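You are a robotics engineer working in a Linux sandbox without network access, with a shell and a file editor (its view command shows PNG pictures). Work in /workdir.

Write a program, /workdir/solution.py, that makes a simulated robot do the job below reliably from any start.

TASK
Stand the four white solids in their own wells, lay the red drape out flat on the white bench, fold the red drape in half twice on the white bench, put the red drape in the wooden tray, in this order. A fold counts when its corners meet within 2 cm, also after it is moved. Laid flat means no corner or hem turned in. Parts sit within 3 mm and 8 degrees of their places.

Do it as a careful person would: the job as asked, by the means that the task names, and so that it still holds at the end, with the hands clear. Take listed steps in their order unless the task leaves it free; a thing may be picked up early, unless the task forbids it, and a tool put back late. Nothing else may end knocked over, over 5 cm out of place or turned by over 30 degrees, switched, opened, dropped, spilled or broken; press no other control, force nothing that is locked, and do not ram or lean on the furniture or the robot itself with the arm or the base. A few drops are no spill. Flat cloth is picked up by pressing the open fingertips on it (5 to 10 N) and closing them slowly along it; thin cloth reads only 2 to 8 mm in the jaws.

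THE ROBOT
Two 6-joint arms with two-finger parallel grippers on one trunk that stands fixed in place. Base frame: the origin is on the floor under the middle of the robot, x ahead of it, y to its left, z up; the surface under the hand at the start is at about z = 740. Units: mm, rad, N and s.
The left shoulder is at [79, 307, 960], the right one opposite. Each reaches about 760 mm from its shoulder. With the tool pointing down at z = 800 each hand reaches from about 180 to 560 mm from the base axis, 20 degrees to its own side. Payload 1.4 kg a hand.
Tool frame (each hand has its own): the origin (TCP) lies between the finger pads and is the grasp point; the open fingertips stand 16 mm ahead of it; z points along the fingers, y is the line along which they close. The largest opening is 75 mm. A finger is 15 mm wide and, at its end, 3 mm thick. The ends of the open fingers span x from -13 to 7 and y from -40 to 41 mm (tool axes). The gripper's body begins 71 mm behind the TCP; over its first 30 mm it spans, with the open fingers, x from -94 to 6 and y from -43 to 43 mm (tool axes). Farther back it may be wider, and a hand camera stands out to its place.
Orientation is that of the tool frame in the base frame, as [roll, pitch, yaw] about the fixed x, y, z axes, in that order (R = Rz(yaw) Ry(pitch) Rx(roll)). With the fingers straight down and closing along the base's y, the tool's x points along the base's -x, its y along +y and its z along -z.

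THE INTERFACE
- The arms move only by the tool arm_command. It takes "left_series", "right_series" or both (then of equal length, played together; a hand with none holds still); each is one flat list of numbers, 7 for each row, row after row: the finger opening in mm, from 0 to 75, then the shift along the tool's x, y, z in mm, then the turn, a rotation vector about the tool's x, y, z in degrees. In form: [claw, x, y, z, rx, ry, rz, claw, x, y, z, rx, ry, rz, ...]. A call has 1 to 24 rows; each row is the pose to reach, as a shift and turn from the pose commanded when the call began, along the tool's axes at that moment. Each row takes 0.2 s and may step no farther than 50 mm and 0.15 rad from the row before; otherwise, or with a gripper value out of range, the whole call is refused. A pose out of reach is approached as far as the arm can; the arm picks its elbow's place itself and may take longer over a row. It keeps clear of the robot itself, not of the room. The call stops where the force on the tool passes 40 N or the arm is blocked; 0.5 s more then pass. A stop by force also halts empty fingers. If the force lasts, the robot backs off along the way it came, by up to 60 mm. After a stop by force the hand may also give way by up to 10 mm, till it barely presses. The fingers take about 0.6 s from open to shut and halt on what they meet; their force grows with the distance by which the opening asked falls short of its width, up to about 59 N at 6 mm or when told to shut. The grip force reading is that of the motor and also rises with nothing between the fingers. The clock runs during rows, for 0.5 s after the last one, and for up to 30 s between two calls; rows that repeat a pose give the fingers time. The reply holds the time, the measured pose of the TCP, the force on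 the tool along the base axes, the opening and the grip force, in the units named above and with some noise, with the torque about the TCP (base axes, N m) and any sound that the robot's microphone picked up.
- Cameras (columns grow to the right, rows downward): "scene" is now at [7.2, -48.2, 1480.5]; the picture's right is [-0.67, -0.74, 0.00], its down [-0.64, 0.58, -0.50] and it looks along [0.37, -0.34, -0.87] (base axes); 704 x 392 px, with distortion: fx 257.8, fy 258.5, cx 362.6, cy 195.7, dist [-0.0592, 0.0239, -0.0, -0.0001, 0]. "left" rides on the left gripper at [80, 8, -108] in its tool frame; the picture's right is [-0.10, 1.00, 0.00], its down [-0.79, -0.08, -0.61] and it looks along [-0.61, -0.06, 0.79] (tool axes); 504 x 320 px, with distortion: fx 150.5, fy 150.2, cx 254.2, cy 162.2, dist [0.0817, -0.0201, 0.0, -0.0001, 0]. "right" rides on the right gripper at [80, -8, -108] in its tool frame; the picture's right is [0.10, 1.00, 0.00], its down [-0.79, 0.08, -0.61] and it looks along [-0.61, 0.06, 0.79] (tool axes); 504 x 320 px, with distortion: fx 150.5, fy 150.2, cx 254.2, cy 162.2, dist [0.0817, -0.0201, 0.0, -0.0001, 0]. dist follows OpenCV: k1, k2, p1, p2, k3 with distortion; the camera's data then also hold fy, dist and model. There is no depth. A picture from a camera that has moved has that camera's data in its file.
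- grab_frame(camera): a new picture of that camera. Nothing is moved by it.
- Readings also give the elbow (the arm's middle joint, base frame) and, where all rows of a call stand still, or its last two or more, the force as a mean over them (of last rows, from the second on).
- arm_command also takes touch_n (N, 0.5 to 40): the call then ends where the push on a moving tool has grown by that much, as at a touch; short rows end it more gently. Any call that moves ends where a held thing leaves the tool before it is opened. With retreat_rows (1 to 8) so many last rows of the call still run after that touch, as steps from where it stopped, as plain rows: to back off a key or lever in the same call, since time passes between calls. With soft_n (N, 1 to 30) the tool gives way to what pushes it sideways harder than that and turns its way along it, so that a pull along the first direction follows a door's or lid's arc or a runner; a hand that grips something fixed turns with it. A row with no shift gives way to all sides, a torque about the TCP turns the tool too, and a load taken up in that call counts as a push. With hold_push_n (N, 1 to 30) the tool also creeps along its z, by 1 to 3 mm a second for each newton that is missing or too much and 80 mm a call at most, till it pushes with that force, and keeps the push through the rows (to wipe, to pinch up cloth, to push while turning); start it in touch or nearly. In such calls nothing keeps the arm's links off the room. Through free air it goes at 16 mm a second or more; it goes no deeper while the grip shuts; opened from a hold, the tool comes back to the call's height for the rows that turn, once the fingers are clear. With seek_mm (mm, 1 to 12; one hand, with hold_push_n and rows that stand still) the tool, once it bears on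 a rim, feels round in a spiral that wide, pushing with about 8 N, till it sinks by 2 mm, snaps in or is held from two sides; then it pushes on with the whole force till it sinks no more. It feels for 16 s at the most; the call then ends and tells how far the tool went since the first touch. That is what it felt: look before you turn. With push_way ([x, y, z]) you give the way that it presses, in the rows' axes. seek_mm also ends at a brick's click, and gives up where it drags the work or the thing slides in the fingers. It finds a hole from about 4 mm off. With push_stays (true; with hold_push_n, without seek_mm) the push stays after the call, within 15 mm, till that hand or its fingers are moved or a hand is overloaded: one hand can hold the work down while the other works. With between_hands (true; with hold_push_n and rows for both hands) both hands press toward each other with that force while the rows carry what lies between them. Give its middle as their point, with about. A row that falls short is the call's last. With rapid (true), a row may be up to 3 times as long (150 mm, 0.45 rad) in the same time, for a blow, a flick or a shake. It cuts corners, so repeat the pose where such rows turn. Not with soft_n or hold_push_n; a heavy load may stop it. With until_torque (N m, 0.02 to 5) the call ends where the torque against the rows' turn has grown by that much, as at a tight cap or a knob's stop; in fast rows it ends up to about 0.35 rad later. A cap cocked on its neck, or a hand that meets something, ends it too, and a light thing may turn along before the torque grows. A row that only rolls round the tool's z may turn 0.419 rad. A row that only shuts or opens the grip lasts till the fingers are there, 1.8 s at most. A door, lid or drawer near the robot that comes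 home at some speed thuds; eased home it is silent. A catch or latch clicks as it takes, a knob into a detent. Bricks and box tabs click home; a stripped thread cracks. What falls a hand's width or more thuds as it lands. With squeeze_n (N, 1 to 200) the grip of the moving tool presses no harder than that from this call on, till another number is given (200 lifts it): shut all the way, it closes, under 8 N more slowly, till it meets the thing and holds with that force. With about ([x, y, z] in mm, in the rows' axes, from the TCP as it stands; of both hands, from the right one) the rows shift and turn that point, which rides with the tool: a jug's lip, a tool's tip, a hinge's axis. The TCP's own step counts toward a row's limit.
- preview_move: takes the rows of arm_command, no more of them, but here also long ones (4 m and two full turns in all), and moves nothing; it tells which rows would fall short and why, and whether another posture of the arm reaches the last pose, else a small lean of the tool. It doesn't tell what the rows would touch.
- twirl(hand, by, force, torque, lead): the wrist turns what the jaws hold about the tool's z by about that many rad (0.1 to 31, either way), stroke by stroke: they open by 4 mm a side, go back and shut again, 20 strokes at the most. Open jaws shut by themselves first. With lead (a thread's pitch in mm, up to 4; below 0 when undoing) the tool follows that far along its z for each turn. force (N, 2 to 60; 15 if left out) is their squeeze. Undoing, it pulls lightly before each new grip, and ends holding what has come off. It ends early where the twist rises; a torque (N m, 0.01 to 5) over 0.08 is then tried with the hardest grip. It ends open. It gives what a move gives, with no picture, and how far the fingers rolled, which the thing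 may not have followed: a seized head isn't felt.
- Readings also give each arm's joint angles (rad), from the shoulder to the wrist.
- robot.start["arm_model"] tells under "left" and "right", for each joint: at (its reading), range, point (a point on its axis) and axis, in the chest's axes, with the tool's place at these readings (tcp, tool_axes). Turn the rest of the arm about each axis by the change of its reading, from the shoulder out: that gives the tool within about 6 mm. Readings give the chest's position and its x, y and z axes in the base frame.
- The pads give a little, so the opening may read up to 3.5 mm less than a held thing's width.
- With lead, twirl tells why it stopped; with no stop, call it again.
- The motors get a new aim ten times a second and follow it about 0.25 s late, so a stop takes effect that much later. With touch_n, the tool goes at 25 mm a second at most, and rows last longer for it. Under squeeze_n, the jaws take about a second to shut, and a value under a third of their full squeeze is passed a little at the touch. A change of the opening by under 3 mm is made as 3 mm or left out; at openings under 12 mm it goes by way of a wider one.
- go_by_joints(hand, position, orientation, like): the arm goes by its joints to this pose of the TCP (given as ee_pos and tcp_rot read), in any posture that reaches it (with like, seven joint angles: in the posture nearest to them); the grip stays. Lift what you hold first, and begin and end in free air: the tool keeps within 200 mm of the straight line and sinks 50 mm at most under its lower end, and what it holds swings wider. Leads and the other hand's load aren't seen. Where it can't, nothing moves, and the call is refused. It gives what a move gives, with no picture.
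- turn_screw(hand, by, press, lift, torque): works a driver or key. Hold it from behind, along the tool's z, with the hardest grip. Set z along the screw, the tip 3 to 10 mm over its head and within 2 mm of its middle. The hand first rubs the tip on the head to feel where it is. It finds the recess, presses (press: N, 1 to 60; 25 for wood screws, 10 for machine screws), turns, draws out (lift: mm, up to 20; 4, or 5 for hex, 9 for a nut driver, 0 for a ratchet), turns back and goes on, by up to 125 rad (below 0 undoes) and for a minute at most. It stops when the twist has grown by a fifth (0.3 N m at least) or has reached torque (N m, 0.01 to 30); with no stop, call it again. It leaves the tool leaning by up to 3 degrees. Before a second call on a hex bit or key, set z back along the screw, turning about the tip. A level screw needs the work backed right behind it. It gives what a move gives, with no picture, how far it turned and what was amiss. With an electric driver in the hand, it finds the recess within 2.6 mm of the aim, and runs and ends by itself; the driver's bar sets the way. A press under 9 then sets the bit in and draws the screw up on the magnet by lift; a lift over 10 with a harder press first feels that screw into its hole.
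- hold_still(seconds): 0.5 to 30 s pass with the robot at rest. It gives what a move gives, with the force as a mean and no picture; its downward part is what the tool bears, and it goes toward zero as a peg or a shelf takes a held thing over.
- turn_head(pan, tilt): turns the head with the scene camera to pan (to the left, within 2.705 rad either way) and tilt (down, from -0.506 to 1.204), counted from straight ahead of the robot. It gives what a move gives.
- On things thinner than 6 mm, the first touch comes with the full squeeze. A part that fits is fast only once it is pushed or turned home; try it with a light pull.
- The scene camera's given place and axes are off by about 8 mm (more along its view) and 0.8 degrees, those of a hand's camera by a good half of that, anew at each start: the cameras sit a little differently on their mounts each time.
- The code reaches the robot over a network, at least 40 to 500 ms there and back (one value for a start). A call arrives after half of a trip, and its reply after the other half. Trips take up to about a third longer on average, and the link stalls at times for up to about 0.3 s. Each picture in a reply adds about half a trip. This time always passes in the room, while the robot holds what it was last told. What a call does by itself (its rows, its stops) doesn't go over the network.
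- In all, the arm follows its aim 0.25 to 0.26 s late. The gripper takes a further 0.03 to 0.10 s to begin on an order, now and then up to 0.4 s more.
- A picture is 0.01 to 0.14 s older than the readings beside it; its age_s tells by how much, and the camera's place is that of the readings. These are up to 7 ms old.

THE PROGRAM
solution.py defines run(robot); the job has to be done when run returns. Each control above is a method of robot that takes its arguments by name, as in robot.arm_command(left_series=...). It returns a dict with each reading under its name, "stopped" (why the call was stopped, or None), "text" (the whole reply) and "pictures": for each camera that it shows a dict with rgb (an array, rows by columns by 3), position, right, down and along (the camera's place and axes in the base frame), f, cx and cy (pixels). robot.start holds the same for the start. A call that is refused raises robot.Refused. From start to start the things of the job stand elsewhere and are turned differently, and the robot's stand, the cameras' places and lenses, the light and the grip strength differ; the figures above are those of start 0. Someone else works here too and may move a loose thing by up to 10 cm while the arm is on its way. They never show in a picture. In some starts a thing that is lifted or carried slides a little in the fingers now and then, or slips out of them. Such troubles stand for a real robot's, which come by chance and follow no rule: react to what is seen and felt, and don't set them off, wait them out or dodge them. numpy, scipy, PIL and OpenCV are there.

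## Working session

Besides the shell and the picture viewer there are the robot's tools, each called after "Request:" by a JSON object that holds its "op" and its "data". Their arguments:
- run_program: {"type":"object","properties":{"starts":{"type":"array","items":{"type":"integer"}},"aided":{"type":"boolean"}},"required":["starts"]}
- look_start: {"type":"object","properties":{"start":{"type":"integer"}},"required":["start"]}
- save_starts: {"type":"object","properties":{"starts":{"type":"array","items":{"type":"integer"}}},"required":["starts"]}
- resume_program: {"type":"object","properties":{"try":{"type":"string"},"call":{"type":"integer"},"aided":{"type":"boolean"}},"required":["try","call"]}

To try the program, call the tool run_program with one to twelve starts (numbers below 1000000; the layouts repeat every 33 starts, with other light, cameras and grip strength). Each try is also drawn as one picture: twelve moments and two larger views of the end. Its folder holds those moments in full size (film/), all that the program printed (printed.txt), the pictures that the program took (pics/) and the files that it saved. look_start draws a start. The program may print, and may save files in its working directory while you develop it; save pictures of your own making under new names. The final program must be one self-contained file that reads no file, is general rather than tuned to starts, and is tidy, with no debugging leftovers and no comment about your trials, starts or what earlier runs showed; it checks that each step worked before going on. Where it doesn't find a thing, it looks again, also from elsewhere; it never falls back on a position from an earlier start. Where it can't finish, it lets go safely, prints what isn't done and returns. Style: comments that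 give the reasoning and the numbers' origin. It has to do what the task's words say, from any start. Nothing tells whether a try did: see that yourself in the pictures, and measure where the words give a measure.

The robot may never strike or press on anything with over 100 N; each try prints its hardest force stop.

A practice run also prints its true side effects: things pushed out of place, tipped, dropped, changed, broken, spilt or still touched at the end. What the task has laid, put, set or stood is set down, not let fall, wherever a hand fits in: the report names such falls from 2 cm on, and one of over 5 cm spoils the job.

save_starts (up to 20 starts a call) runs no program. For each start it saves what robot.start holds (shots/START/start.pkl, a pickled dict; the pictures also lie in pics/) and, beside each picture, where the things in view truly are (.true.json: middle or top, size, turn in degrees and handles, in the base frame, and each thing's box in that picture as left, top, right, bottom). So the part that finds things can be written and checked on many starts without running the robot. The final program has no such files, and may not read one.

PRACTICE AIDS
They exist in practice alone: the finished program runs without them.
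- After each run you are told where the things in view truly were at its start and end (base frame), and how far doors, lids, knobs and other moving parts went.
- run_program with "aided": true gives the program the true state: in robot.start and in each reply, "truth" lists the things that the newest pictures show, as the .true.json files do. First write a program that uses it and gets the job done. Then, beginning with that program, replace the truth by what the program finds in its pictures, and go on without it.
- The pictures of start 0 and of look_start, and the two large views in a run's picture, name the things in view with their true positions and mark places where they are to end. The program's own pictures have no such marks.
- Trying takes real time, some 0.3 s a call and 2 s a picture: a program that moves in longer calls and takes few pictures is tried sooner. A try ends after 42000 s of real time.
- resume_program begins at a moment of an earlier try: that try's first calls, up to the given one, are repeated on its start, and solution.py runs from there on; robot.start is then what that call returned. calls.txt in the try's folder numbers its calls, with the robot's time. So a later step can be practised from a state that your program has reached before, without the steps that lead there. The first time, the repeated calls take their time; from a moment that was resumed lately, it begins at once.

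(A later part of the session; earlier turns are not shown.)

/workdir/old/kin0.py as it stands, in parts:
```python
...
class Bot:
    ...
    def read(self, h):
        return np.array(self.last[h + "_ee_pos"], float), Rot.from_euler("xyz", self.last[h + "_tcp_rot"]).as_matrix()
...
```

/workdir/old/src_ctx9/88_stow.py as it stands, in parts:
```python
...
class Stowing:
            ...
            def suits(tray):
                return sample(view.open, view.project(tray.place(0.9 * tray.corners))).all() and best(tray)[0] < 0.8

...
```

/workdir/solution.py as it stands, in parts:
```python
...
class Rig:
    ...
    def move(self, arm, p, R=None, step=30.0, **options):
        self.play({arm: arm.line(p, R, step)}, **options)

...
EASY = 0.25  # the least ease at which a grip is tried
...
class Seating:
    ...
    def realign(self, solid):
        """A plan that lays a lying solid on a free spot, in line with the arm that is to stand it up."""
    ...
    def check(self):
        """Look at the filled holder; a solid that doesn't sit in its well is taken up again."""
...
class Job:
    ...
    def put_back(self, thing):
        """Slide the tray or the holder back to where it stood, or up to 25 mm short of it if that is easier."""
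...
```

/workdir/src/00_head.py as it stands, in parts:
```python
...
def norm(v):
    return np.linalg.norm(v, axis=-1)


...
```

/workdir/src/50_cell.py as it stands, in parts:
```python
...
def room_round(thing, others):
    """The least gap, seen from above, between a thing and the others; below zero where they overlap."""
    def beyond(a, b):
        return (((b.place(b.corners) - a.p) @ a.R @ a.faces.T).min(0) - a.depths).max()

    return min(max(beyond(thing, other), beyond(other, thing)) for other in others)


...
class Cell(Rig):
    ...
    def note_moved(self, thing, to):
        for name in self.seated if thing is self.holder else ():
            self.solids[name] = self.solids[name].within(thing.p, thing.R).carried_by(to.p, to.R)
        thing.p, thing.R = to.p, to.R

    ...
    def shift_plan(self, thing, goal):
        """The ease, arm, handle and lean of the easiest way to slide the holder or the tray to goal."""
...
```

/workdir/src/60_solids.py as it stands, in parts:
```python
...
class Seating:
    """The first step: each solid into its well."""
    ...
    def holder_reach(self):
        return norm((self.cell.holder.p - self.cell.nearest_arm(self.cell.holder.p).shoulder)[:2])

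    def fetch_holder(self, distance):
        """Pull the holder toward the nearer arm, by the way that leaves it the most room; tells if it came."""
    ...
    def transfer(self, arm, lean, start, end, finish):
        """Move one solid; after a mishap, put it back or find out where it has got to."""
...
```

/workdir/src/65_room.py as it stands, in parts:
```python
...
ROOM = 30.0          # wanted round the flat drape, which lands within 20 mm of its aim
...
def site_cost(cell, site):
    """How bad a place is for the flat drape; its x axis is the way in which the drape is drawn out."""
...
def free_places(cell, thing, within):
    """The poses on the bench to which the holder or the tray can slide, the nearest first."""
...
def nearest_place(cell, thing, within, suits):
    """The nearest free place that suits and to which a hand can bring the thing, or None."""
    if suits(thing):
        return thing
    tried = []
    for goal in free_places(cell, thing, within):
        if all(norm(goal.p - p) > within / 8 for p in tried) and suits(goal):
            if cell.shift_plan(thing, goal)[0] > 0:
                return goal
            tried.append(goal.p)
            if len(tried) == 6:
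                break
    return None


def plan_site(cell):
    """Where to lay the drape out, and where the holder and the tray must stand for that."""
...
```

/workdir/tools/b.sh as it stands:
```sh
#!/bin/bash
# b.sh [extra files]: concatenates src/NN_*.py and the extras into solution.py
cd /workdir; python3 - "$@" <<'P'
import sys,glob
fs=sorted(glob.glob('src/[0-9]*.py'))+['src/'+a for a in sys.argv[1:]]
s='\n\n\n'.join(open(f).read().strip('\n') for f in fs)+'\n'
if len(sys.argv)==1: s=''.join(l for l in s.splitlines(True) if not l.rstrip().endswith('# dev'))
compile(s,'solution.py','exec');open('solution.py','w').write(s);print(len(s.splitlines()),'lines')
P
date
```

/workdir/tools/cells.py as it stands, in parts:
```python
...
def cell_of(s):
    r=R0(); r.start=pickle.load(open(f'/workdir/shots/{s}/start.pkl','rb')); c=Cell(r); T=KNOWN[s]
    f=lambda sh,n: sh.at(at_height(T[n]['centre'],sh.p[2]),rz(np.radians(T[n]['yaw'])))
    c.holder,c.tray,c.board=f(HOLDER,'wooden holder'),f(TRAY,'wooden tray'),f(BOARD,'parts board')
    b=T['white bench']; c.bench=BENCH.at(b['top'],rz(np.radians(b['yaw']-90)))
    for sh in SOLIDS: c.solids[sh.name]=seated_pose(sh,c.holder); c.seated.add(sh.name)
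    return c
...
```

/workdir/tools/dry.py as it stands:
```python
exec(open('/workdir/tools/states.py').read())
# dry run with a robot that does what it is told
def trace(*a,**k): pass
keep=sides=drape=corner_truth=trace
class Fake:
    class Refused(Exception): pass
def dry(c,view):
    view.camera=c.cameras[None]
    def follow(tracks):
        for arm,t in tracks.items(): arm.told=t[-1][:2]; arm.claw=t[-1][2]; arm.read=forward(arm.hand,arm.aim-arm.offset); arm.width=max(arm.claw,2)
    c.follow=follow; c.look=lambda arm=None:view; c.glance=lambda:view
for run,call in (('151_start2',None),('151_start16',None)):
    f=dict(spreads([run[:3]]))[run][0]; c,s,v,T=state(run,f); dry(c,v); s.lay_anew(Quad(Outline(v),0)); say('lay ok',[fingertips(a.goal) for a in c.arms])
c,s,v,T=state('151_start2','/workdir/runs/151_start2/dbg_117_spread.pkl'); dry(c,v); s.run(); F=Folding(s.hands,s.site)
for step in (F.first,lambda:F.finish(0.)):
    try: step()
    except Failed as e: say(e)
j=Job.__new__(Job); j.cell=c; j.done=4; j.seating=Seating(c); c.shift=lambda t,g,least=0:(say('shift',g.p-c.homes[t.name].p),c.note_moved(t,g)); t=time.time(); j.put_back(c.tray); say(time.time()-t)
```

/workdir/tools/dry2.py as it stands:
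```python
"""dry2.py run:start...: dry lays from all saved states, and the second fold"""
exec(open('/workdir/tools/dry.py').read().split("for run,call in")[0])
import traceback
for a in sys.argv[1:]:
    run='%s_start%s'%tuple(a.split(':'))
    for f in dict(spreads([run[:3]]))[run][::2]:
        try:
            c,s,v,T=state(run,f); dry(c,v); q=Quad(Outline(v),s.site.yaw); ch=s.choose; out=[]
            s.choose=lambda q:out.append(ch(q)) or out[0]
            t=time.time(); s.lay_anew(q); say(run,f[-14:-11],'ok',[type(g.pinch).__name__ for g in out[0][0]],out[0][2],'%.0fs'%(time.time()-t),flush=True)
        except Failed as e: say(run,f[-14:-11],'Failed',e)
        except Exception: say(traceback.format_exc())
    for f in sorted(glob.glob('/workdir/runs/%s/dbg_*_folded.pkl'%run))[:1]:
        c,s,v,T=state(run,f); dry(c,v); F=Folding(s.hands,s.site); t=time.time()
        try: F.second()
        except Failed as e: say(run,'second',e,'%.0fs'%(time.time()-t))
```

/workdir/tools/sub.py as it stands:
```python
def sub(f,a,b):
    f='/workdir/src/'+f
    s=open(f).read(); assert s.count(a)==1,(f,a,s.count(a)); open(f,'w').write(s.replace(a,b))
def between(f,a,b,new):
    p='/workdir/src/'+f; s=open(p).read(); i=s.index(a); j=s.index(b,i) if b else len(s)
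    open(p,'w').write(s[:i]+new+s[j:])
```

Request:
{"op": "run_program", "data": {"starts": [210,202,177,169,166,167,168,170,171,173,185,178], "aided": true}}

```text
start 210: the program ran to its end; ended at 830 s after 379 calls; force stops 0; side effects: none; picture: runs/175_start210/film.png
truly, at the start (base frame, mm): wooden holder middle [694.0, -6.0, 752.0], turned -88.0 degrees; white cube middle [471.0, 70.0, 770.0], turned 42.0 degrees; white cylinder middle [548.0, 86.0, 783.0], turned 43.0 degrees; white six-sided prism middle [617.0, 148.0, 776.0], turned 62.0 degrees; white ball middle [525.0, 169.0, 774.0], turned -136.0 degrees; red drape middle [408.0, -255.0, 760.0], its own corners [[449.0, -245.0, 741.0], [424.0, -126.0, 741.0], [361.0, -336.0, 741.0], [459.0, -386.0, 741.0]], 25% lying open; white bench top [485.0, -287.0, 740.0], turned 45.0 degrees; wooden tray middle [138.0, -466.0, 754.0], turned -143.0 degrees; parts board middle [523.0, 111.0, 747.0], turned -136.0 degrees
truly, at the end (base frame, mm): wooden holder middle [670.0, -30.0, 752.0], turned -88.0 degrees; white cube middle [630.0, 7.0, 770.0], turned 2.0 degrees; white cylinder middle [707.0, 8.0, 783.0], turned 27.0 degrees; white six-sided prism middle [709.0, -67.0, 779.0], turned -27.0 degrees; white ball middle [633.0, -69.0, 781.0], turned 178.0 degrees; red drape middle [408.0, -255.0, 760.0], its own corners [[449.0, -245.0, 741.0], [424.0, -125.0, 741.0], [361.0, -336.0, 741.0], [459.0, -386.0, 741.0]], 25% lying open; drape tray top [138.0, -466.0, 745.0], turned -143.0 degrees; wooden tray middle [138.0, -466.0, 754.0], turned -143.0 degrees

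start 202: the program ran to its end; ended at 634 s after 314 calls; force stops 0; side effects: none; picture: runs/175_start202/film.png
truly, at the start (base frame, mm): wooden holder middle [675.0, -124.0, 752.0], turned -144.0 degrees; white cube middle [500.0, 125.0, 770.0], turned -140.0 degrees; white cylinder middle [552.0, 65.0, 783.0], turned -140.0 degrees; white six-sided prism middle [616.0, 119.0, 779.0], turned -140.0 degrees; white ball middle [564.0, 180.0, 774.0], turned -140.0 degrees; red drape middle [442.0, -210.0, 760.0], its own corners [[471.0, -201.0, 743.0], [428.0, -83.0, 741.0], [404.0, -267.0, 741.0], [458.0, -322.0, 741.0]], 24% lying open; white bench top [485.0, -287.0, 740.0], turned 45.0 degrees; wooden tray middle [97.0, -487.0, 754.0], turned -133.0 degrees; parts board middle [558.0, 122.0, 747.0], turned -140.0 degrees
truly, at the end (base frame, mm): wooden holder middle [666.0, -122.0, 752.0], turned -142.0 degrees; white cube middle [673.0, -70.0, 770.0], turned -142.0 degrees; white cylinder middle [720.0, -129.0, 783.0], turned -135.0 degrees; white six-sided prism middle [660.0, -176.0, 779.0], turned 157.0 degrees; white ball middle [613.0, -116.0, 781.0], turned -70.0 degrees; red drape middle [442.0, -210.0, 760.0], its own corners [[471.0, -201.0, 743.0], [428.0, -83.0, 741.0], [404.0, -267.0, 741.0], [458.0, -322.0, 741.0]], 24% lying open; white bench top [485.0, -287.0, 740.0], turned 45.0 degrees; drape tray top [97.0, -487.0, 745.0], turned -133.0 degrees; wooden tray middle [97.0, -487.0, 754.0], turned -133.0 degrees

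start 177: the program ran to its end; ended at 747 s after 390 calls; force stops 0; side effects: none; picture: runs/175_start177/film.png
truly, at the start (base frame, mm): wooden holder middle [694.0, -7.0, 752.0], turned -88.0 degrees; white cube middle [471.0, 70.0, 770.0], turned 42.0 degrees; white cylinder middle [548.0, 86.0, 783.0], turned 43.0 degrees; white six-sided prism middle [617.0, 148.0, 776.0], turned 62.0 degrees; white ball middle [525.0, 169.0, 774.0], turned -136.0 degrees; red drape middle [408.0, -255.0, 760.0], its own corners [[449.0, -245.0, 741.0], [424.0, -126.0, 741.0], [361.0, -336.0, 741.0], [458.0, -386.0, 741.0]], 25% lying open; wooden tray middle [138.0, -466.0, 754.0], turned -143.0 degrees; parts board middle [523.0, 111.0, 747.0], turned -136.0 degrees
truly, at the end (base frame, mm): wooden holder middle [715.0, 18.0, 752.0], turned -90.0 degrees; white cube middle [677.0, 56.0, 770.0], turned 2.0 degrees; white cylinder middle [752.0, 55.0, 783.0], turned 12.0 degrees; white six-sided prism middle [752.0, -21.0, 779.0], turned 30.0 degrees; white ball middle [677.0, -20.0, 781.0], turned -173.0 degrees; red drape middle [408.0, -255.0, 760.0], its own corners [[449.0, -245.0, 741.0], [424.0, -126.0, 741.0], [361.0, -336.0, 741.0], [458.0, -386.0, 741.0]], 25% lying open; drape tray top [138.0, -466.0, 745.0], turned -143.0 degrees; wooden tray middle [138.0, -466.0, 754.0], turned -143.0 degrees

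start 169: the program ran to its end; ended at 674 s after 332 calls; force stops 0; side effects: none; picture: runs/175_start169/film.png
truly, at the start (base frame, mm): wooden holder middle [675.0, -124.0, 752.0], turned -144.0 degrees; white cube middle [500.0, 125.0, 770.0], turned -140.0 degrees; white cylinder middle [552.0, 65.0, 783.0], turned -140.0 degrees; white six-sided prism middle [616.0, 119.0, 779.0], turned -140.0 degrees; white ball middle [564.0, 180.0, 774.0], turned -140.0 degrees; red drape middle [442.0, -210.0, 760.0], its own corners [[471.0, -201.0, 743.0], [428.0, -83.0, 741.0], [404.0, -267.0, 741.0], [458.0, -322.0, 741.0]], 24% lying open; white bench top [485.0, -287.0, 740.0], turned 45.0 degrees; wooden tray middle [97.0, -487.0, 754.0], turned -133.0 degrees; parts board middle [558.0, 122.0, 747.0], turned -140.0 degrees
truly, at the end (base frame, mm): wooden holder middle [676.0, -119.0, 752.0], turned -146.0 degrees; white cube middle [687.0, -67.0, 770.0], turned -147.0 degrees; white cylinder middle [728.0, -129.0, 783.0], turned -148.0 degrees; white six-sided prism middle [666.0, -171.0, 779.0], turned 156.0 degrees; white ball middle [624.0, -108.0, 781.0], turned -90.0 degrees; red drape middle [425.0, -214.0, 759.0], its own corners [[462.0, -199.0, 744.0], [435.0, -85.0, 741.0], [403.0, -268.0, 741.0], [464.0, -312.0, 741.0]], 22% lying open; white bench top [485.0, -287.0, 740.0], turned 45.0 degrees; drape tray top [97.0, -487.0, 745.0], turned -133.0 degrees; wooden tray middle [97.0, -487.0, 754.0], turned -133.0 degrees

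start 166: the program ran to its end; ended at 361 s after 191 calls; force stops 0; side effects: none; picture: runs/175_start166/film.png
truly, at the start (base frame, mm): wooden holder middle [511.0, 524.0, 752.0], turned 50.0 degrees; white cube middle [234.0, 455.0, 770.0], turned -93.0 degrees; white cylinder middle [388.0, 456.0, 764.0], turned -86.0 degrees; white six-sided prism middle [321.0, 588.0, 776.0], turned -102.0 degrees; white ball middle [238.0, 538.0, 774.0], turned -93.0 degrees; red drape middle [443.0, 166.0, 758.0], its own corners [[483.0, 195.0, 740.0], [377.0, 268.0, 745.0], [440.0, 133.0, 741.0], [558.0, 116.0, 741.0]], 23% lying open; drape tray top [326.0, -211.0, 745.0], turned -95.0 degrees; parts board middle [276.0, 494.0, 747.0], turned -93.0 degrees; wooden tray middle [326.0, -211.0, 754.0], turned -95.0 degrees
truly, at the end (base frame, mm): wooden holder middle [510.0, 523.0, 752.0], turned 50.0 degrees; white cube middle [515.0, 468.0, 770.0], turned -130.0 degrees; white cylinder middle [456.0, 517.0, 783.0], turned 83.0 degrees; white six-sided prism middle [504.0, 577.0, 779.0], turned -130.0 degrees; white ball middle [563.0, 528.0, 781.0], turned -89.0 degrees; red drape middle [443.0, 166.0, 758.0], its own corners [[483.0, 195.0, 740.0], [377.0, 268.0, 745.0], [440.0, 133.0, 741.0], [558.0, 116.0, 741.0]], 23% lying open; drape tray top [326.0, -211.0, 745.0], turned -95.0 degrees; parts board middle [276.0, 495.0, 747.0], turned -93.0 degrees

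start 167: the program ran to its end; ended at 484 s after 271 calls; force stops 0; side effects: none; picture: runs/175_start167/film.png
truly, at the start (base frame, mm): wooden holder middle [477.0, 643.0, 752.0], turned 172.0 degrees; white cube middle [232.0, 491.0, 770.0], turned -103.0 degrees; white cylinder middle [347.0, 537.0, 780.0], turned -168.0 degrees; white six-sided prism middle [307.0, 627.0, 776.0], turned 104.0 degrees; white ball middle [220.0, 584.0, 774.0], turned -98.0 degrees; red drape middle [452.0, 211.0, 764.0], its own corners [[482.0, 237.0, 741.0], [381.0, 309.0, 741.0], [442.0, 174.0, 742.0], [541.0, 133.0, 741.0]], 22% lying open; white bench top [496.0, 240.0, 740.0], turned 90.0 degrees; drape tray top [363.0, -4.0, 745.0], turned -81.0 degrees; wooden tray middle [363.0, -4.0, 754.0], turned -81.0 degrees; parts board middle [254.0, 537.0, 747.0], turned -98.0 degrees
truly, at the end (base frame, mm): wooden holder middle [471.0, 639.0, 752.0], turned 172.0 degrees; white cube middle [514.0, 672.0, 770.0], turned -7.0 degrees; white cylinder middle [503.0, 596.0, 783.0], turned -154.0 degrees; white six-sided prism middle [427.0, 606.0, 779.0], turned 112.0 degrees; white ball middle [438.0, 681.0, 781.0], turned -112.0 degrees; red drape middle [452.0, 211.0, 764.0], its own corners [[482.0, 237.0, 741.0], [381.0, 309.0, 741.0], [442.0, 174.0, 742.0], [541.0, 133.0, 741.0]], 22% lying open; white bench top [496.0, 240.0, 740.0], turned 90.0 degrees; drape tray top [363.0, -4.0, 745.0], turned -81.0 degrees; parts board middle [254.0, 537.0, 747.0], turned -98.0 degrees

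start 168: the program ran to its end; ended at 466 s after 224 calls; force stops 0; side effects: none; picture: runs/175_start168/film.png
truly, at the start (base frame, mm): wooden holder middle [518.0, 488.0, 752.0], turned 123.0 degrees; white cube middle [228.0, 381.0, 770.0], turned -77.0 degrees; white cylinder middle [336.0, 377.0, 783.0], turned 109.0 degrees; white six-sided prism middle [278.0, 503.0, 779.0], turned -68.0 degrees; white ball middle [208.0, 463.0, 774.0], turned -77.0 degrees; red drape middle [380.0, 122.0, 759.0], its own corners [[412.0, 155.0, 741.0], [303.0, 226.0, 741.0], [370.0, 54.0, 741.0], [491.0, 42.0, 741.0]], 25% lying open; white bench top [496.0, 140.0, 740.0], turned 90.0 degrees; drape tray top [344.0, -281.0, 745.0], turned -92.0 degrees; parts board middle [257.0, 431.0, 747.0], turned -77.0 degrees; wooden tray middle [344.0, -281.0, 754.0], turned -92.0 degrees
truly, at the end (base frame, mm): wooden holder middle [516.0, 487.0, 752.0], turned 124.0 degrees; white cube middle [567.0, 477.0, 770.0], turned 34.0 degrees; white cylinder middle [505.0, 435.0, 783.0], turned 103.0 degrees; white six-sided prism middle [463.0, 497.0, 779.0], turned -57.0 degrees; white ball middle [526.0, 540.0, 781.0], turned -61.0 degrees; red drape middle [380.0, 122.0, 759.0], its own corners [[412.0, 155.0, 741.0], [303.0, 226.0, 741.0], [370.0, 54.0, 741.0], [491.0, 42.0, 741.0]], 25% lying open; white bench top [496.0, 140.0, 740.0], turned 90.0 degrees; drape tray top [344.0, -281.0, 745.0], turned -92.0 degrees; parts board middle [257.0, 430.0, 747.0], turned -76.0 degrees

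start 170: the program ran to its end; ended at 476 s after 234 calls; force stops 0; side effects: none; picture: runs/175_start170/film.png
truly, at the start (base frame, mm): wooden holder middle [525.0, 409.0, 752.0], turned 157.0 degrees; white cube middle [226.0, 429.0, 770.0], turned -84.0 degrees; white cylinder middle [306.0, 437.0, 783.0], turned -84.0 degrees; white six-sided prism middle [318.0, 531.0, 779.0], turned -72.0 degrees; white ball middle [217.0, 512.0, 774.0], turned -84.0 degrees; red drape middle [380.0, 161.0, 762.0], its own corners [[400.0, 188.0, 740.0], [295.0, 250.0, 741.0], [379.0, 95.0, 741.0], [499.0, 101.0, 743.0]], 23% lying open; white bench top [496.0, 140.0, 740.0], turned 90.0 degrees; drape tray top [319.0, -105.0, 745.0], turned -96.0 degrees; wooden tray middle [319.0, -105.0, 754.0], turned -96.0 degrees; parts board middle [261.0, 475.0, 747.0], turned -84.0 degrees
truly, at the end (base frame, mm): wooden holder middle [523.0, 410.0, 752.0], turned 157.0 degrees; white cube middle [573.0, 430.0, 770.0], turned -23.0 degrees; white cylinder middle [543.0, 360.0, 783.0], turned -138.0 degrees; white six-sided prism middle [473.0, 390.0, 779.0], turned -82.0 degrees; white ball middle [503.0, 460.0, 781.0], turned 6.0 degrees; red drape middle [380.0, 161.0, 762.0], its own corners [[400.0, 188.0, 740.0], [295.0, 250.0, 741.0], [379.0, 95.0, 741.0], [499.0, 101.0, 743.0]], 23% lying open; white bench top [496.0, 140.0, 740.0], turned 90.0 degrees; drape tray top [319.0, -105.0, 745.0], turned -96.0 degrees; parts board middle [262.0, 474.0, 747.0], turned -84.0 degrees

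start 171: the program ran to its end; ended at 466 s after 266 calls; force stops 0; side effects: none; picture: runs/175_start171/film.png
truly, at the start (base frame, mm): wooden holder middle [494.0, 431.0, 752.0], turned -25.0 degrees; white cube middle [222.0, 424.0, 770.0], turned -101.0 degrees; white cylinder middle [289.0, 375.0, 783.0], turned 150.0 degrees; white six-sided prism middle [345.0, 509.0, 779.0], turned 170.0 degrees; white ball middle [238.0, 506.0, 774.0], turned -101.0 degrees; red drape middle [393.0, 151.0, 759.0], its own corners [[430.0, 183.0, 740.0], [327.0, 264.0, 741.0], [404.0, 106.0, 741.0], [517.0, 75.0, 741.0]], 22% lying open; white bench top [496.0, 140.0, 740.0], turned 90.0 degrees; drape tray top [375.0, -179.0, 745.0], turned -82.0 degrees; parts board middle [269.0, 457.0, 747.0], turned -101.0 degrees; wooden tray middle [375.0, -179.0, 754.0], turned -82.0 degrees
truly, at the end (base frame, mm): wooden holder middle [493.0, 430.0, 752.0], turned -25.0 degrees; white cube middle [441.0, 412.0, 770.0], turned 155.0 degrees; white cylinder middle [474.0, 480.0, 783.0], turned 110.0 degrees; white six-sided prism middle [543.0, 448.0, 779.0], turned 95.0 degrees; white ball middle [511.0, 380.0, 781.0], turned 101.0 degrees; red drape middle [393.0, 151.0, 759.0], its own corners [[430.0, 183.0, 740.0], [327.0, 264.0, 741.0], [404.0, 106.0, 741.0], [517.0, 75.0, 741.0]], 22% lying open; white bench top [496.0, 140.0, 740.0], turned 90.0 degrees; drape tray top [375.0, -179.0, 745.0], turned -82.0 degrees; parts board middle [269.0, 457.0, 747.0], turned -101.0 degrees

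start 173: the program ran to its end; ended at 570 s after 306 calls; force stops 0; side effects: none; picture: runs/175_start173/film.png
truly, at the start (base frame, mm): wooden holder middle [496.0, 481.0, 752.0], turned 59.0 degrees; white cube middle [223.0, 565.0, 770.0], turned -101.0 degrees; white cylinder middle [326.0, 507.0, 783.0], turned 50.0 degrees; white six-sided prism middle [317.0, 632.0, 779.0], turned -101.0 degrees; white ball middle [239.0, 647.0, 774.0], turned -101.0 degrees; red drape middle [423.0, 198.0, 763.0], its own corners [[479.0, 216.0, 741.0], [354.0, 290.0, 741.0], [411.0, 169.0, 741.0], [533.0, 114.0, 745.0]], 20% lying open; drape tray top [358.0, -39.0, 745.0], turned -81.0 degrees; wooden tray middle [358.0, -39.0, 754.0], turned -81.0 degrees; parts board middle [270.0, 598.0, 747.0], turned -101.0 degrees
truly, at the end (base frame, mm): wooden holder middle [492.0, 480.0, 752.0], turned 59.0 degrees; white cube middle [505.0, 428.0, 770.0], turned -120.0 degrees; white cylinder middle [440.0, 467.0, 783.0], turned 41.0 degrees; white six-sided prism middle [480.0, 532.0, 779.0], turned 178.0 degrees; white ball middle [544.0, 493.0, 781.0], turned -143.0 degrees; red drape middle [423.0, 198.0, 763.0], its own corners [[479.0, 216.0, 741.0], [354.0, 290.0, 741.0], [411.0, 169.0, 741.0], [533.0, 114.0, 745.0]], 20% lying open; white bench top [496.0, 240.0, 740.0], turned 90.0 degrees; drape tray top [358.0, -39.0, 745.0], turned -81.0 degrees; parts board middle [272.0, 597.0, 747.0], turned -101.0 degrees

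start 185: the program ran to its end; ended at 700 s after 358 calls; force stops 0; side effects: none; picture: runs/175_start185/film.png
truly, at the start (base frame, mm): wooden holder middle [631.0, -84.0, 752.0], turned 132.0 degrees; white cube middle [442.0, 113.0, 770.0], turned -123.0 degrees; white cylinder middle [521.0, 65.0, 783.0], turned -149.0 degrees; white six-sided prism middle [581.0, 191.0, 775.0], turned 76.0 degrees; white ball middle [487.0, 184.0, 774.0], turned -123.0 degrees; red drape middle [388.0, -148.0, 759.0], its own corners [[426.0, -140.0, 741.0], [390.0, -20.0, 741.0], [356.0, -201.0, 741.0], [439.0, -264.0, 741.0]], 23% lying open; white bench top [450.0, -252.0, 740.0], turned 45.0 degrees; wooden tray middle [120.0, -465.0, 754.0], turned -136.0 degrees; parts board middle [498.0, 127.0, 747.0], turned -123.0 degrees
truly, at the end (base frame, mm): wooden holder middle [631.0, -77.0, 752.0], turned 136.0 degrees; white cube middle [684.0, -75.0, 770.0], turned -134.0 degrees; white cylinder middle [632.0, -131.0, 783.0], turned -148.0 degrees; white six-sided prism middle [577.0, -79.0, 779.0], turned 133.0 degrees; white ball middle [630.0, -24.0, 781.0], turned -125.0 degrees; red drape middle [388.0, -148.0, 759.0], its own corners [[426.0, -140.0, 741.0], [390.0, -20.0, 741.0], [356.0, -201.0, 741.0], [439.0, -264.0, 741.0]], 23% lying open; white bench top [450.0, -252.0, 740.0], turned 45.0 degrees; drape tray top [120.0, -465.0, 745.0], turned -136.0 degrees; wooden tray middle [120.0, -465.0, 754.0], turned -136.0 degrees

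start 178: the program ran to its end; ended at 555 s after 254 calls; force stops 0; side effects: none; picture: runs/175_start178/film.png
truly, at the start (base frame, mm): wooden holder middle [520.0, 469.0, 752.0], turned -16.0 degrees; white cube middle [220.0, 420.0, 770.0], turned -90.0 degrees; white cylinder middle [300.0, 421.0, 783.0], turned -90.0 degrees; white six-sided prism middle [321.0, 556.0, 776.0], turned -94.0 degrees; white ball middle [219.0, 504.0, 774.0], turned -90.0 degrees; red drape middle [450.0, 168.0, 758.0], its own corners [[489.0, 214.0, 741.0], [359.0, 281.0, 741.0], [456.0, 122.0, 743.0], [552.0, 99.0, 741.0]], 24% lying open; drape tray top [337.0, -213.0, 745.0], turned -81.0 degrees; parts board middle [259.0, 462.0, 747.0], turned -90.0 degrees; wooden tray middle [337.0, -213.0, 754.0], turned -81.0 degrees
truly, at the end (base frame, mm): wooden holder middle [520.0, 469.0, 752.0], turned -16.0 degrees; white cube middle [472.0, 443.0, 770.0], turned 164.0 degrees; white cylinder middle [493.0, 517.0, 783.0], turned -118.0 degrees; white six-sided prism middle [567.0, 496.0, 779.0], turned -76.0 degrees; white ball middle [546.0, 422.0, 781.0], turned 167.0 degrees; red drape middle [450.0, 168.0, 758.0], its own corners [[489.0, 214.0, 741.0], [359.0, 281.0, 741.0], [456.0, 122.0, 743.0], [552.0, 99.0, 741.0]], 24% lying open; drape tray top [337.0, -213.0, 745.0], turned -81.0 degrees; parts board middle [260.0, 461.0, 747.0], turned -89.0 degrees
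```

```bash
cd /workdir; for s in 210 202 177 169 166 167 168 170 171 173 185 178; do echo "== $s"; grep  "^six\|LAY\|LAID\|REAL\|Looking for\|Putting\|Going\|Giving\|does not\|^shift\|width\|Trace" runs/175_start$s/log.txt | sed "s/{'name.*'centre': //; s/'size.*'tilt'/tilt/; s/'foot.*//; s/six-sided prism/hex/; s/ force.*//" | cut -c1-110; done
```

```text
== 210
shift holder [-43.4 -72.8] 0 0.48 right [ 65. -38.   4.] 23.0 50 call 65
   width 23.8 off [-2.1  2.7 -2.3]
hex set_down ['-3.25', '0.65'] ('left', 45) call 107
LAYING 0.71
LAID [443, -32, 762], tilt: 90, 
hex set_down ['0.00', '0.47'] ('left', -50) call 159
hex insert ['0.65'] ('right', 55) call 179
Putting the cylinder back: its well is out of reach now.
shift holder [-37.3 -14.3] 0 0.82 right [-38. -38.  20.] 44.0 45 call 278
   width 43.3 off [-0.3  1.1 -0.2]
shift holder [120. -36.] 0 0.27 right [-38. -38.  20.] 44.0 55 call 330
   width 43.3 off [-0.3 -0.1  1.9]
shift holder [-62.8  86.6] -4 0.11 right [-38. -38.  20.] 44.0 55 call 351
   width 43.3 off [2.3 0.7 1.4]
== 202
shift holder [-47.6 -13.6] 0 0.51 right [ 38. -65.   4.] 23.0 35 call 57
   width 19.7 off [ 1.3 -0.2  4.9]
hex set_down ['-0.10', '0.64'] ('left', 35) call 104
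LAYING 0.51
Looking for the hex again: it is not where it was seen.
LAID [367, -23, 771], tilt: 0, 
hex insert ['0.87'] ('right', 40) call 158
shift holder [ 60. 120.] 0 0.47 right [38. 38. 20.] 44.0 55 call 264
   width 43.4 off [-0.6  0.8  0.2]
shift holder [-23.6 -98.5] -2 0.55 right [38. 38. 20.] 44.0 55 call 284
   width 43.4 off [0.2 2.1 4. ]
== 177
shift holder [-54.4 -49.1] 0 0.45 right [ 65. -38.   4.] 23.0 50 call 66
   width 23.2 off [-2.6  1.2 -0.1]
hex set_down ['-2.09', '0.80'] ('left', 40) call 110
LAYING 0.36
LAID [367, -540, 762], tilt: 90, 
REALIGN 0.81
hex set_down ['-1.15', '0.43'] ('right', -50) call 182
hex insert ['0.80'] ('right', 55) call 203
Putting the cylinder back: its well is out of reach now.
Putting the cylinder back: its well is out of reach now.
shift holder [84. 72.] 0 0.03 left [-38. -38.  20.] 44.0 55 call 357
   width 43.2 off [-0.2  1.5 -1.8]
== 169
shift holder [-48.2 -13.6] 0 0.50 right [ 38. -65.   4.] 23.0 35 call 56
   width 0.0 off [-1.9 -2.2 -4.8]
shift holder [-142.6  -10.8] 4 -0.03 right [ 38. -65.   4.] 23.0 50 call 72
   width 23.0 off [-1.4 -2.3 -0.8]
hex set_down ['-0.12', '0.48'] ('left', 40) call 116
Looking for the hex again: it has slipped out.
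hex set_down ['-0.18', '0.91'] ('left', 45) call 151
LAYING -0.18
hex insert ['0.93'] ('right', 35) call 170
shift holder [96. 60.] 0 0.40 right [38. 38. 20.] 44.0 55 call 282
   width 43.4 off [-2.1 -1.2 -3. ]
shift holder [-36.6 -51.1] -3 0.49 right [38. 38. 20.] 44.0 55 call 304
   width 43.4 off [-1.7 -3.4 -3.8]
== 166
hex insert ['0.95'] ('left', 30) call 93
LAYING 0.08
== 167
LAYING 0.29
LAID [441, 369, 762], tilt: 90, 
REALIGN 0.66
hex insert ['0.44', '0.43'] ('left', -55) call 135
Looking for the hex again: it has slipped out.
hex insert ['0.98'] ('left', 15) call 168
== 168
LAYING 0.56
LAID [486, 207, 762], tilt: 90, 
hex insert ['0.35', '0.35'] ('left', -50) call 84
== 170
LAYING 0.11
Looking for the hex again: it is not where it was seen.
LAID [318, 531, 779], tilt: 0, 
hex insert ['0.99'] ('left', 0) call 97
== 171
LAYING 0.73
LAID [441, 624, 762], tilt: 90, 
REALIGN 0.86
hex set_down ['0.29', '0.43'] ('left', -50) call 104
hex insert ['0.97'] ('left', 25) call 125
Looking for the cube again: it is not where it was seen.
== 173
LAYING 0.35
LAID [399, 330, 762], tilt: 90, 
REALIGN 0.74
Looking for the cube again: the fingers read 0 mm on it.
hex set_down ['-0.76', '-0.33'] ('left', -55) call 172
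hex set_down ['-0.76', '-0.33'] ('left', -55) call 198
hex set_down ['-0.76', '-0.33'] ('left', -55) call 220
hex realign 0.73
hex set_down ['-0.13', '0.22'] ('left', -50) call 239
hex insert ['0.96'] ('left', 20) call 260
== 185
shift holder [-23.4  -8.9] 0 0.65 right [67. 38.  0.] 16.0 25 call 57
   width 0.0 off [-0.7  0.3 -4.7]
shift holder [-63.9 -50.4] 1 0.27 right [67. 38.  0.] 16.0 40 call 71
   width 16.0 off [ 0.6  0.9 -0.6]
hex insert ['0.91'] ('left', 45) call 122
LAYING 0.65
LAID [353, -503, 762], tilt: 90, 
REALIGN 0.92
hex insert ['0.45', '0.43'] ('right', -55) call 202
Looking for the ball again: it is not where it was seen.
shift holder [84. 96.] 0 0.79 left [38. 38. 20.] 44.0 50 call 309
   width 43.3 off [-1.3 -2.4  0. ]
shift holder [-59.3 -82.6] 2 0.53 left [38. 38. 20.] 44.0 50 call 328
   width 43.3 off [-1.3 -0.6 -2.8]
== 178
LAYING 0.66
Putting the hex back: stopped in row 1 (left hand): the arm was blocked (hand on something outside); the comma
LAID [318, 555, 777], tilt: 17, 
hex insert ['0.95'] ('left', 30) call 107
Looking for the hex again: it has slipped out.
hex insert ['0.95'] ('left', 30) call 136
```

```bash
cd /workdir; rm /tmp/lay; tail -130 runs/168_start205/calls.txt | awk '{printf "%s:%s ", $1, substr($4,1,2)}'; echo; cat > /tmp/hs.py <<'EOF'
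exec(open('/workdir/tools/cells.py').read())
from multiprocessing import Pool
import builtins
def print(*a): pass
def one(lay):
    c=cell_of(lay)
    for a in c.arms: a.wall = c.bench.R[:, 0], c.bench.R[:, 0] @ c.bench.p + c.bench.across / 2
    home=c.holder.p.copy(); S=Seating(c); c.shift=lambda t,g: c.note_moved(t,g)
    b=S.holder_reach()+54-660
    if b>0: S.fetch_holder(np.clip(b+15,25,70))
    site,goals=plan_site(c); out=[]; tried=[]
    for g in free_places(c,c.holder,180):
        if room_round(g,[site])>ROOM and all(norm(g.p-p)>22.5 for p in tried):
            tried.append(g.p); e=c.shift_plan(c.holder,g); out.append('%s %.2f%s h%d'%((g.p-c.holder.p)[:2].round().astype(int),e[0],e[1].hand[0],norm(g.p-home)))
            if len(tried)==9: break
    return '%d site %s %d cost %.1f: %s'%(lay,site.p[:2],np.degrees(site.yaw),site_cost(c,site),' | '.join(out))
for r in Pool(2).imap(one,[0,4,7,12,16,20,24,30]): builtins.print(r,flush=True)
EOF
OMP_NUM_THREADS=1 timeout 500 python3 /tmp/hs.py
```

```text
1067:ar 1068:ar 1069:ar 1070:gr 1071:gr 1072:ar 1073:ar 1074:ar 1075:ar 1076:ar 1077:ar 1078:ar 1079:ar 1080:ar 1081:ar 1082:gr 1083:gr 1084:ar 1085:ar 1086:ar 1087:gr 1088:gr 1089:ar 1090:ar 1091:ar 1092:gr 1093:gr 1094:ar 1095:ar 1096:gr 1097:gr 1098:ar 1099:ar 1100:ar 1101:ar 1102:ar 1103:ar 1104:ar 1105:ar 1106:ar 1107:ar 1108:ar 1109:ar 1110:ar 1111:ar 1112:ar 1113:ar 1114:ar 1115:ar 1116:ar 1117:ar 1118:ar 1119:ar 1120:ar 1121:gr 1122:gr 1123:ar 1124:ar 1125:gr 1126:ar 1127:ar 1128:ar 1129:ar 1130:ar 1131:ar 1132:ar 1133:ar 1134:ar 1135:gr 1136:ar 1137:gr 1138:ar 1139:ar 1140:ar 1141:ar 1142:ar 1143:ar 1144:ar 1145:ar 1146:ar 1147:ar 1148:gr 1149:ar 1150:gr 1151:ar 1152:ar 1153:ar 1154:gr 1155:gr 1156:ar 1157:ar 1158:ar 1159:ar 1160:ar 1161:ar 1162:ar 1163:ar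 1164:ar 1165:ar 1166:ar 1167:ar 1168:gr 1169:ar 1170:ar 1171:gr 1172:ar 1173:ar 1174:ar 1175:ar 1176:ar 1177:ar 1178:ar 1179:gr 1180:gr 1181:ar 1182:ar 1183:gr 1184:ar 1185:ar 1186:ar 1187:ar 1188:ar 1189:ar 1190:ar 1191:ar 1192:ar 1193:ar 1194:gr 1195:ar 1196:gr 
0 site [ 420. -240.] 0 cost 6.5: [132   0] 0.20r h88 | [132 -24] 0.49r h95 | [132  24] -0.24r h87 | [132 -48] 0.50r h108 | [132  48] -0.29r h92 | [132 -72] 0.50r h123 | [132  72] -1.32r h103 | [156   0] -0.47r h112 | [156 -24] -0.55r h118
4 site [ 490. -330.] 29 cost 6.7: [84 48] 0.51r h50 | [96 24] 0.24r h50 | [72 72] 0.52r h63 | [108   0] -0.21r h62 | [60 96] 0.54r h83 | [108  48] -0.46r h70 | [96 72] 0.01r h76 | [120  24] -0.49r h73 | [ 36 120] 0.85r h107
7 site [ 420. -260.] 0 cost 6.8: [108  72] -0.63r h129 | [132   0] -1.67r h132 | [132 -24] -1.60r h134 | [132  24] -1.79r h134 | [96 96] -1.09r h135 | [ 72 120] 0.18r h139 | [132 -48] -1.59r h140 | [132  48] -1.95r h140 | [132 -72] -1.62r h150
12 site [ 450. -310.] 5 cost 5.2: [60 72] 0.33l h23 | [96  0] -0.39r h64 | [96 24] -1.45r h48 | [96 48] -0.43l h41 | [84 72] 0.04l h37 | [108 -24] -0.34r h90 | [108 -48] -0.24r h110 | [120   0] -1.89r h81 | [120  24] -2.48r h70
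16 site [ 430. -270.] 0 cost 4.9: [60 72] 0.85r h56 | [84 72] 0.64l h68 | [84 96] 0.85l h88 | [108  72] 0.34r h85 | [108  96] 0.39l h102 | [132  72] -0.26r h105 | [ 96 120] 0.84l h115 | [156   0] -0.59r h117 | [156 -24] -0.04r h123
20 site [ 420. -270.] 0 cost 7.2: [84 96] 0.51r h106 | [108  72] 0.52r h105 | [ 72 120] 0.80l h121 | [132  48] 0.47r h115 | [108  96] 0.40r h121 | [132  72] 0.07r h125 | [ 96 120] 0.40l h132 | [ 60 144] 0.80l h140 | [156   0] 0.35r h132
24 site [ 470. -310.] 14 cost 7.2: [132  36] -1.61r h100 | [144   0] -1.40r h109 | [132  60] -1.73r h109 | [120  84] -1.55r h113 | [ 84 132] 0.07l h131 | [156 -24] -1.52r h126 | [156  24] -2.11r h122 | [108 120] -0.30l h132 | [156 -48] -1.14r h134
30 site [ 420. -260.] 0 cost 9.1: [180  72] 0.53r h193 | [180  96] 0.54r h204 | [168 132] 0.55r h213 | [168 156] 0.46r h229 | [168 180] 0.08r h246
```

```bash
cd /workdir/tools; python3 - <<'EOF'
from sub import sub
sub('65_room.py','''        if all(norm(goal.p - p) > within / 8 for p in tried) and suits(goal):
            if cell.shift_plan(thing, goal)[0] > 0:
                return goal
            tried.append(goal.p)
            if len(tried) == 6:
                break
    return None''','''        if all(norm(goal.p - other.p) > within / 8 for _, other in tried) and suits(goal):
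            tried.append((cell.shift_plan(thing, goal)[0], goal))
            # It has to be fetched back, so a place at the very end of the reach is the last choice.
            if tried[-1][0] > EASY or len(tried) == 6:
                break
    ease, goal = max(tried, key=first, default=(0, None))
    return goal if ease > 0 else None''')
EOF
cd ..
tools/b.sh; python3 tools/names.py; OMP_NUM_THREADS=1 timeout 400 python3 tools/dry.py | tail -8; OMP_NUM_THREADS=1 timeout 100 python3 tools/dry2.py 167:141 | tail -5; awk 'length>120' solution.py | wc -l; grep -n "dev\b" solution.py | head; sed -n '/^class Seating/,/def transfer/p' solution.py | sed -n '/def free_spots/,$p'
```

```text
3308 lines
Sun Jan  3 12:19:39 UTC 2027
unused []
lay ok [array([737.66, 380.65, 872.2 ]), array([701.79,  -8.55, 875.06])]
lay ok [array([682.06, -91.72, 879.86]), array([ 687.67, -459.84,  860.92])]
the corners of the fold do not meet
the corners of the fold do not meet
shift [0. 0. 0.]
7.264669418334961
167_start141 second the corners of the fold do not meet 2s
25
    def free_spots(self, *solids):
        """The free spots on the bench that are handiest for the arms nearest to these solids."""
        cell = self.cell
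        spots = (MAP[::14, ::14] + (BENCH_Z + 5) * UP).reshape(-1, 3)
        room = np.min([thing.gap(spots) for thing in cell.obstacles()] + [cell.edge_gap(spots)], 0)
        spots = spots[(room > 60) & (spots[:, 0] > 240)]
        strain = np.max([abs(norm(spots - cell.nearest_arm(solid.p).shoulder) - 450) for solid in solids], 0)
        return spots[np.argsort(strain)[:12]]

    def relay(self, solid, goal):
        """A plan that stands the solid on a free spot from where one grip gets it to goal."""
        cell, plans = self.cell, [(-np.inf,)]
        for spot in self.free_spots(solid, goal):
            facing = heading(spot - cell.nearest_arm(goal.p).shoulder) + cell.chance.uniform(-0.4, 0.4)
            stand = solid.at(at_height(spot, BENCH_Z + solid.height / 2), rz(facing))
            ease, *way = self.plan(solid, stand)
            plans.append((min(ease, self.plan(stand, goal)[0]), *way))
            if plans[-1][0] > 3 * EASY:
                break
        return max(plans, key=first)

    def realign(self, solid):
        """A plan that lays a lying solid on a free spot, in line with the arm that is to stand it up."""
        plans = [(-np.inf,)]
        for spot in self.free_spots(solid)[:3]:
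            R = rz(heading(spot - self.cell.nearest_arm(solid.p).shoulder) + np.pi / 2) @ rx(np.pi / 2)
            plans.append(self.plan(solid, solid.at(at_height(spot, BENCH_Z + solid.across / 2), R),
                                   [lean + side * np.pi / 2 for lean in LEANS[:15] for side in (1, -1)]))
        return max(plans, key=first)

    def next_move(self):
        """Move a solid that is easy to move. If none is, make things easier, and only then risk a hard move."""
        cell, hard = self.cell, []
        waiting = [solid for solid in cell.solids.values() if solid.name not in cell.seated]
        for solid in waiting:
            goal = seated_pose(solid, cell.holder)
            ways = [(*self.plan(solid, goal), self.insert)]
            # A ball that is put down may roll away.
            if ways[0][0] < EASY or ways[0][0] < 2 * EASY and solid.name not in (BALL.name, *self.relayed):
                ways.append((*self.relay(solid, goal), self.set_down))
                self.relayed.add(solid.name)
            ease, *way = max(ways, key=first)
            if ease > EASY:
                return self.transfer(*way)
            hard += ways
        for solid in waiting:
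            if abs(solid.R[2, 2]) < 0.7 and solid.name not in self.realigned:
                ease, *way = self.realign(solid)
                if ease > max(map(first, hard)):
                    self.realigned.add(solid.name)
                    if ease > 0:
                        return self.transfer(*way, self.set_down)
                    hard.append((ease, *way, self.set_down))
        if self.holder_reach() > 500 and self.fetch_holder(40):
            return None
        ease, *way = max(hard, key=first)
        if ease < -1:
            raise Failed("no hand gets at a solid or at its well")
        return self.transfer(*way)

    def holder_reach(self):
        return norm((self.cell.holder.p - self.cell.nearest_arm(self.cell.holder.p).shoulder)[:2])

    def fetch_holder(self, distance):
        """Pull the holder toward the nearer arm, by the way that leaves it the most room; tells if it came."""
        cell = self.cell
        toward = heading(cell.nearest_arm(cell.holder.p).shoulder - cell.holder.p)
        goals = [cell.holder.at(cell.holder.p + distance / np.cos(aside) * level(toward + aside))
                 for aside in (0, -0.3, 0.3, -0.6, 0.6)]
        loose = [thing for thing in cell.obstacles(but=HOLDER) if thing.name not in cell.seated]
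        try:
            cell.shift(cell.holder, max(goals, key=lambda goal: min(15, room_round(goal, loose))))
        except Failed as trouble:
            print(f"Going on although {trouble}.")
            return False
        return True

    def transfer(self, arm, lean, start, end, finish):
```

```bash
cd /workdir/tools; python3 - <<'EOF'
from sub import sub
sub('60_solids.py','''        """Move a solid that is easy to move. If none is, make things easier, and only then risk a hard move."""
''','''        """Move the first solid that is easy to move."""
''')
sub('60_solids.py','''            hard += ways
        for solid in waiting:
            if abs(solid.R[2, 2]) < 0.7 and solid.name not in self.realigned:
                ease, *way = self.realign(solid)
                print(solid.name, "realign %.2f" % ease)  # dev
                if ease > max(map(first, hard)):
                    self.realigned.add(solid.name)
                    if ease > 0:
                        return self.transfer(*way, self.set_down)
                    hard.append((ease, *way, self.set_down))
        if self.holder_reach() > 500 and self.fetch_holder(40):
            return None
''','''            hard += ways
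        return self.hard_move(waiting, hard)

    def hard_move(self, waiting, hard):
        """Turn a lying solid or fetch the holder nearer; only then risk the least hard of the plans."""
        for solid in waiting:
            if abs(solid.R[2, 2]) < 0.7 and solid.name not in self.realigned:
                ease, *way = self.realign(solid)
                print(solid.name, "realign %.2f" % ease)  # dev
                if ease > max(map(first, hard)):
                    self.realigned.add(solid.name)
                    if ease > 0:
                        return self.transfer(*way, self.set_down)
                    hard.append((ease, *way, self.set_down))
        # Within 500 mm, an upright hand gets at every well.
        if self.holder_reach() > 500 and self.fetch_holder(40):
            return None
''')
EOF
cd ..; tools/b.sh; awk 'length>120 {print length": "$0}' solution.py
```

```text
3313 lines
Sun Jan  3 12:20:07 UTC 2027
121:         """About the radians left to the joint stops, to singular elbow, wrist and shoulder, to robot, wall and bench."""
123:         """Joint rows that take the fingertips along broken lines ({arm: points}) while the hands turn by rotation vectors.
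130:         """Press on two spots of the drape and slide them along the bench, till their middle is elsewhere and they have turned."""
127:         self.carry({arm: [at_height(start + t * (middle - start), BENCH_Z + 2) + rz(t * turn) @ (arm_of + 4 * t * unit(arm_of))
124:         cell.play({grip.arm: grip.arm.line(grip.pose(25)[0] + 50 * way, step=15) for grip, way in zip(grips, ways)}, rest=0)
122:         """Look closely at a corner and stroke it out if need be; gives how blunt it is left, or None if it isn't seen."""
123:         pinches = [Dab(corner + 15 * inward, rz(turn) @ inward, -0.2 * abs(turn)) for turn in np.arange(-3, 5) * np.pi / 8]
124:         self.cell.play({arm: arm.line(arm.goal[0] - 4 * way, rows=2) for arm, way in outward.items()}, push=-3 * UP, rest=0)
123:             return {grip.arm: grip.arm.line(places[grip.arm][0] - grip.R @ FINGERTIP, grip.R, **options) for grip in grips}
127:         """Flatten the corners one by one; the head's camera overlooks a small curl, which the folds would make a large one."""
126:             pinches = [pinch for pinch in tip_pinches(right.p, (back, leftward), 2 * back) if outline.lack(pinch.inner) < -10]
121:         """Grips on both sides, to turn the drape over: that brings the far hem near and brushes it on its other face."""
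122:             if self.by_hem < 1 + is_unrolled(quad) and quad.blunt[slice(4) if self.by_hem else slice(1, 3)].max() < BLUNT:
124:             yield self.hands.grips(self.cell.nearest_arm(tip.p), self.tip_pleats(outline, tip, tip.hems[0]))[:1], 0.0, False
127:         """Pinch; a hand that gets nothing tries again, harder and farther in, as a raised tip looks farther out than it is."""
124:         """Lift the drape clear, pull it taut and draw it away over the bench, so that its free corners come to lie near."""
132:         # The head misjudges the hang by up to 45 mm, and a hem that touches the bench on the way in is tucked under on the way out.
126:             room = min(cell.edge_gap(corners).min() + 25, cell.wall_gap(corners, 0) + 5, room_round(sheet, [cell.holder]) + 5)
125:                     + np.square([norm(sheet.p - quad.p) / 80, (sheet.yaw - 0.5) / 0.25, max(0, sheet.p[1] - 40) / 70]).sum())
122:             hands.hover(hands.pair(*([MiddlePleat(pleat.inner + sign * far * way, way, far / 200) for far in (100, 50, 0)]
122:         # The cloth kinks every 17 mm, and the ridge only forms at the middle kink if the fingers stand within 6 mm of it.
121:         # Four layers hang fanned out by some 40 mm, the less from a slack fold and from hands that lean the way they go.
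121:         return all(lip_grips(self.hands, frame.place(np.array([[x, y + HALF / 2, 0], [x, y - HALF / 2, 0]])), kind, tray)
138:         hands.carry({grip.arm: [grip.pinch.p + 5 * axis + 20 * UP, grip.pinch.p - 8 * axis + 38 * UP] for grip in grips}, step=10, rest=0)
124:         hands.carry(hands.abreast(frame, span, (140, OVER_RIM), (DRAWN_TO + 40, OVER_RIM - 6), (DRAWN_TO, TRAY_FLOOR + 20)),
```

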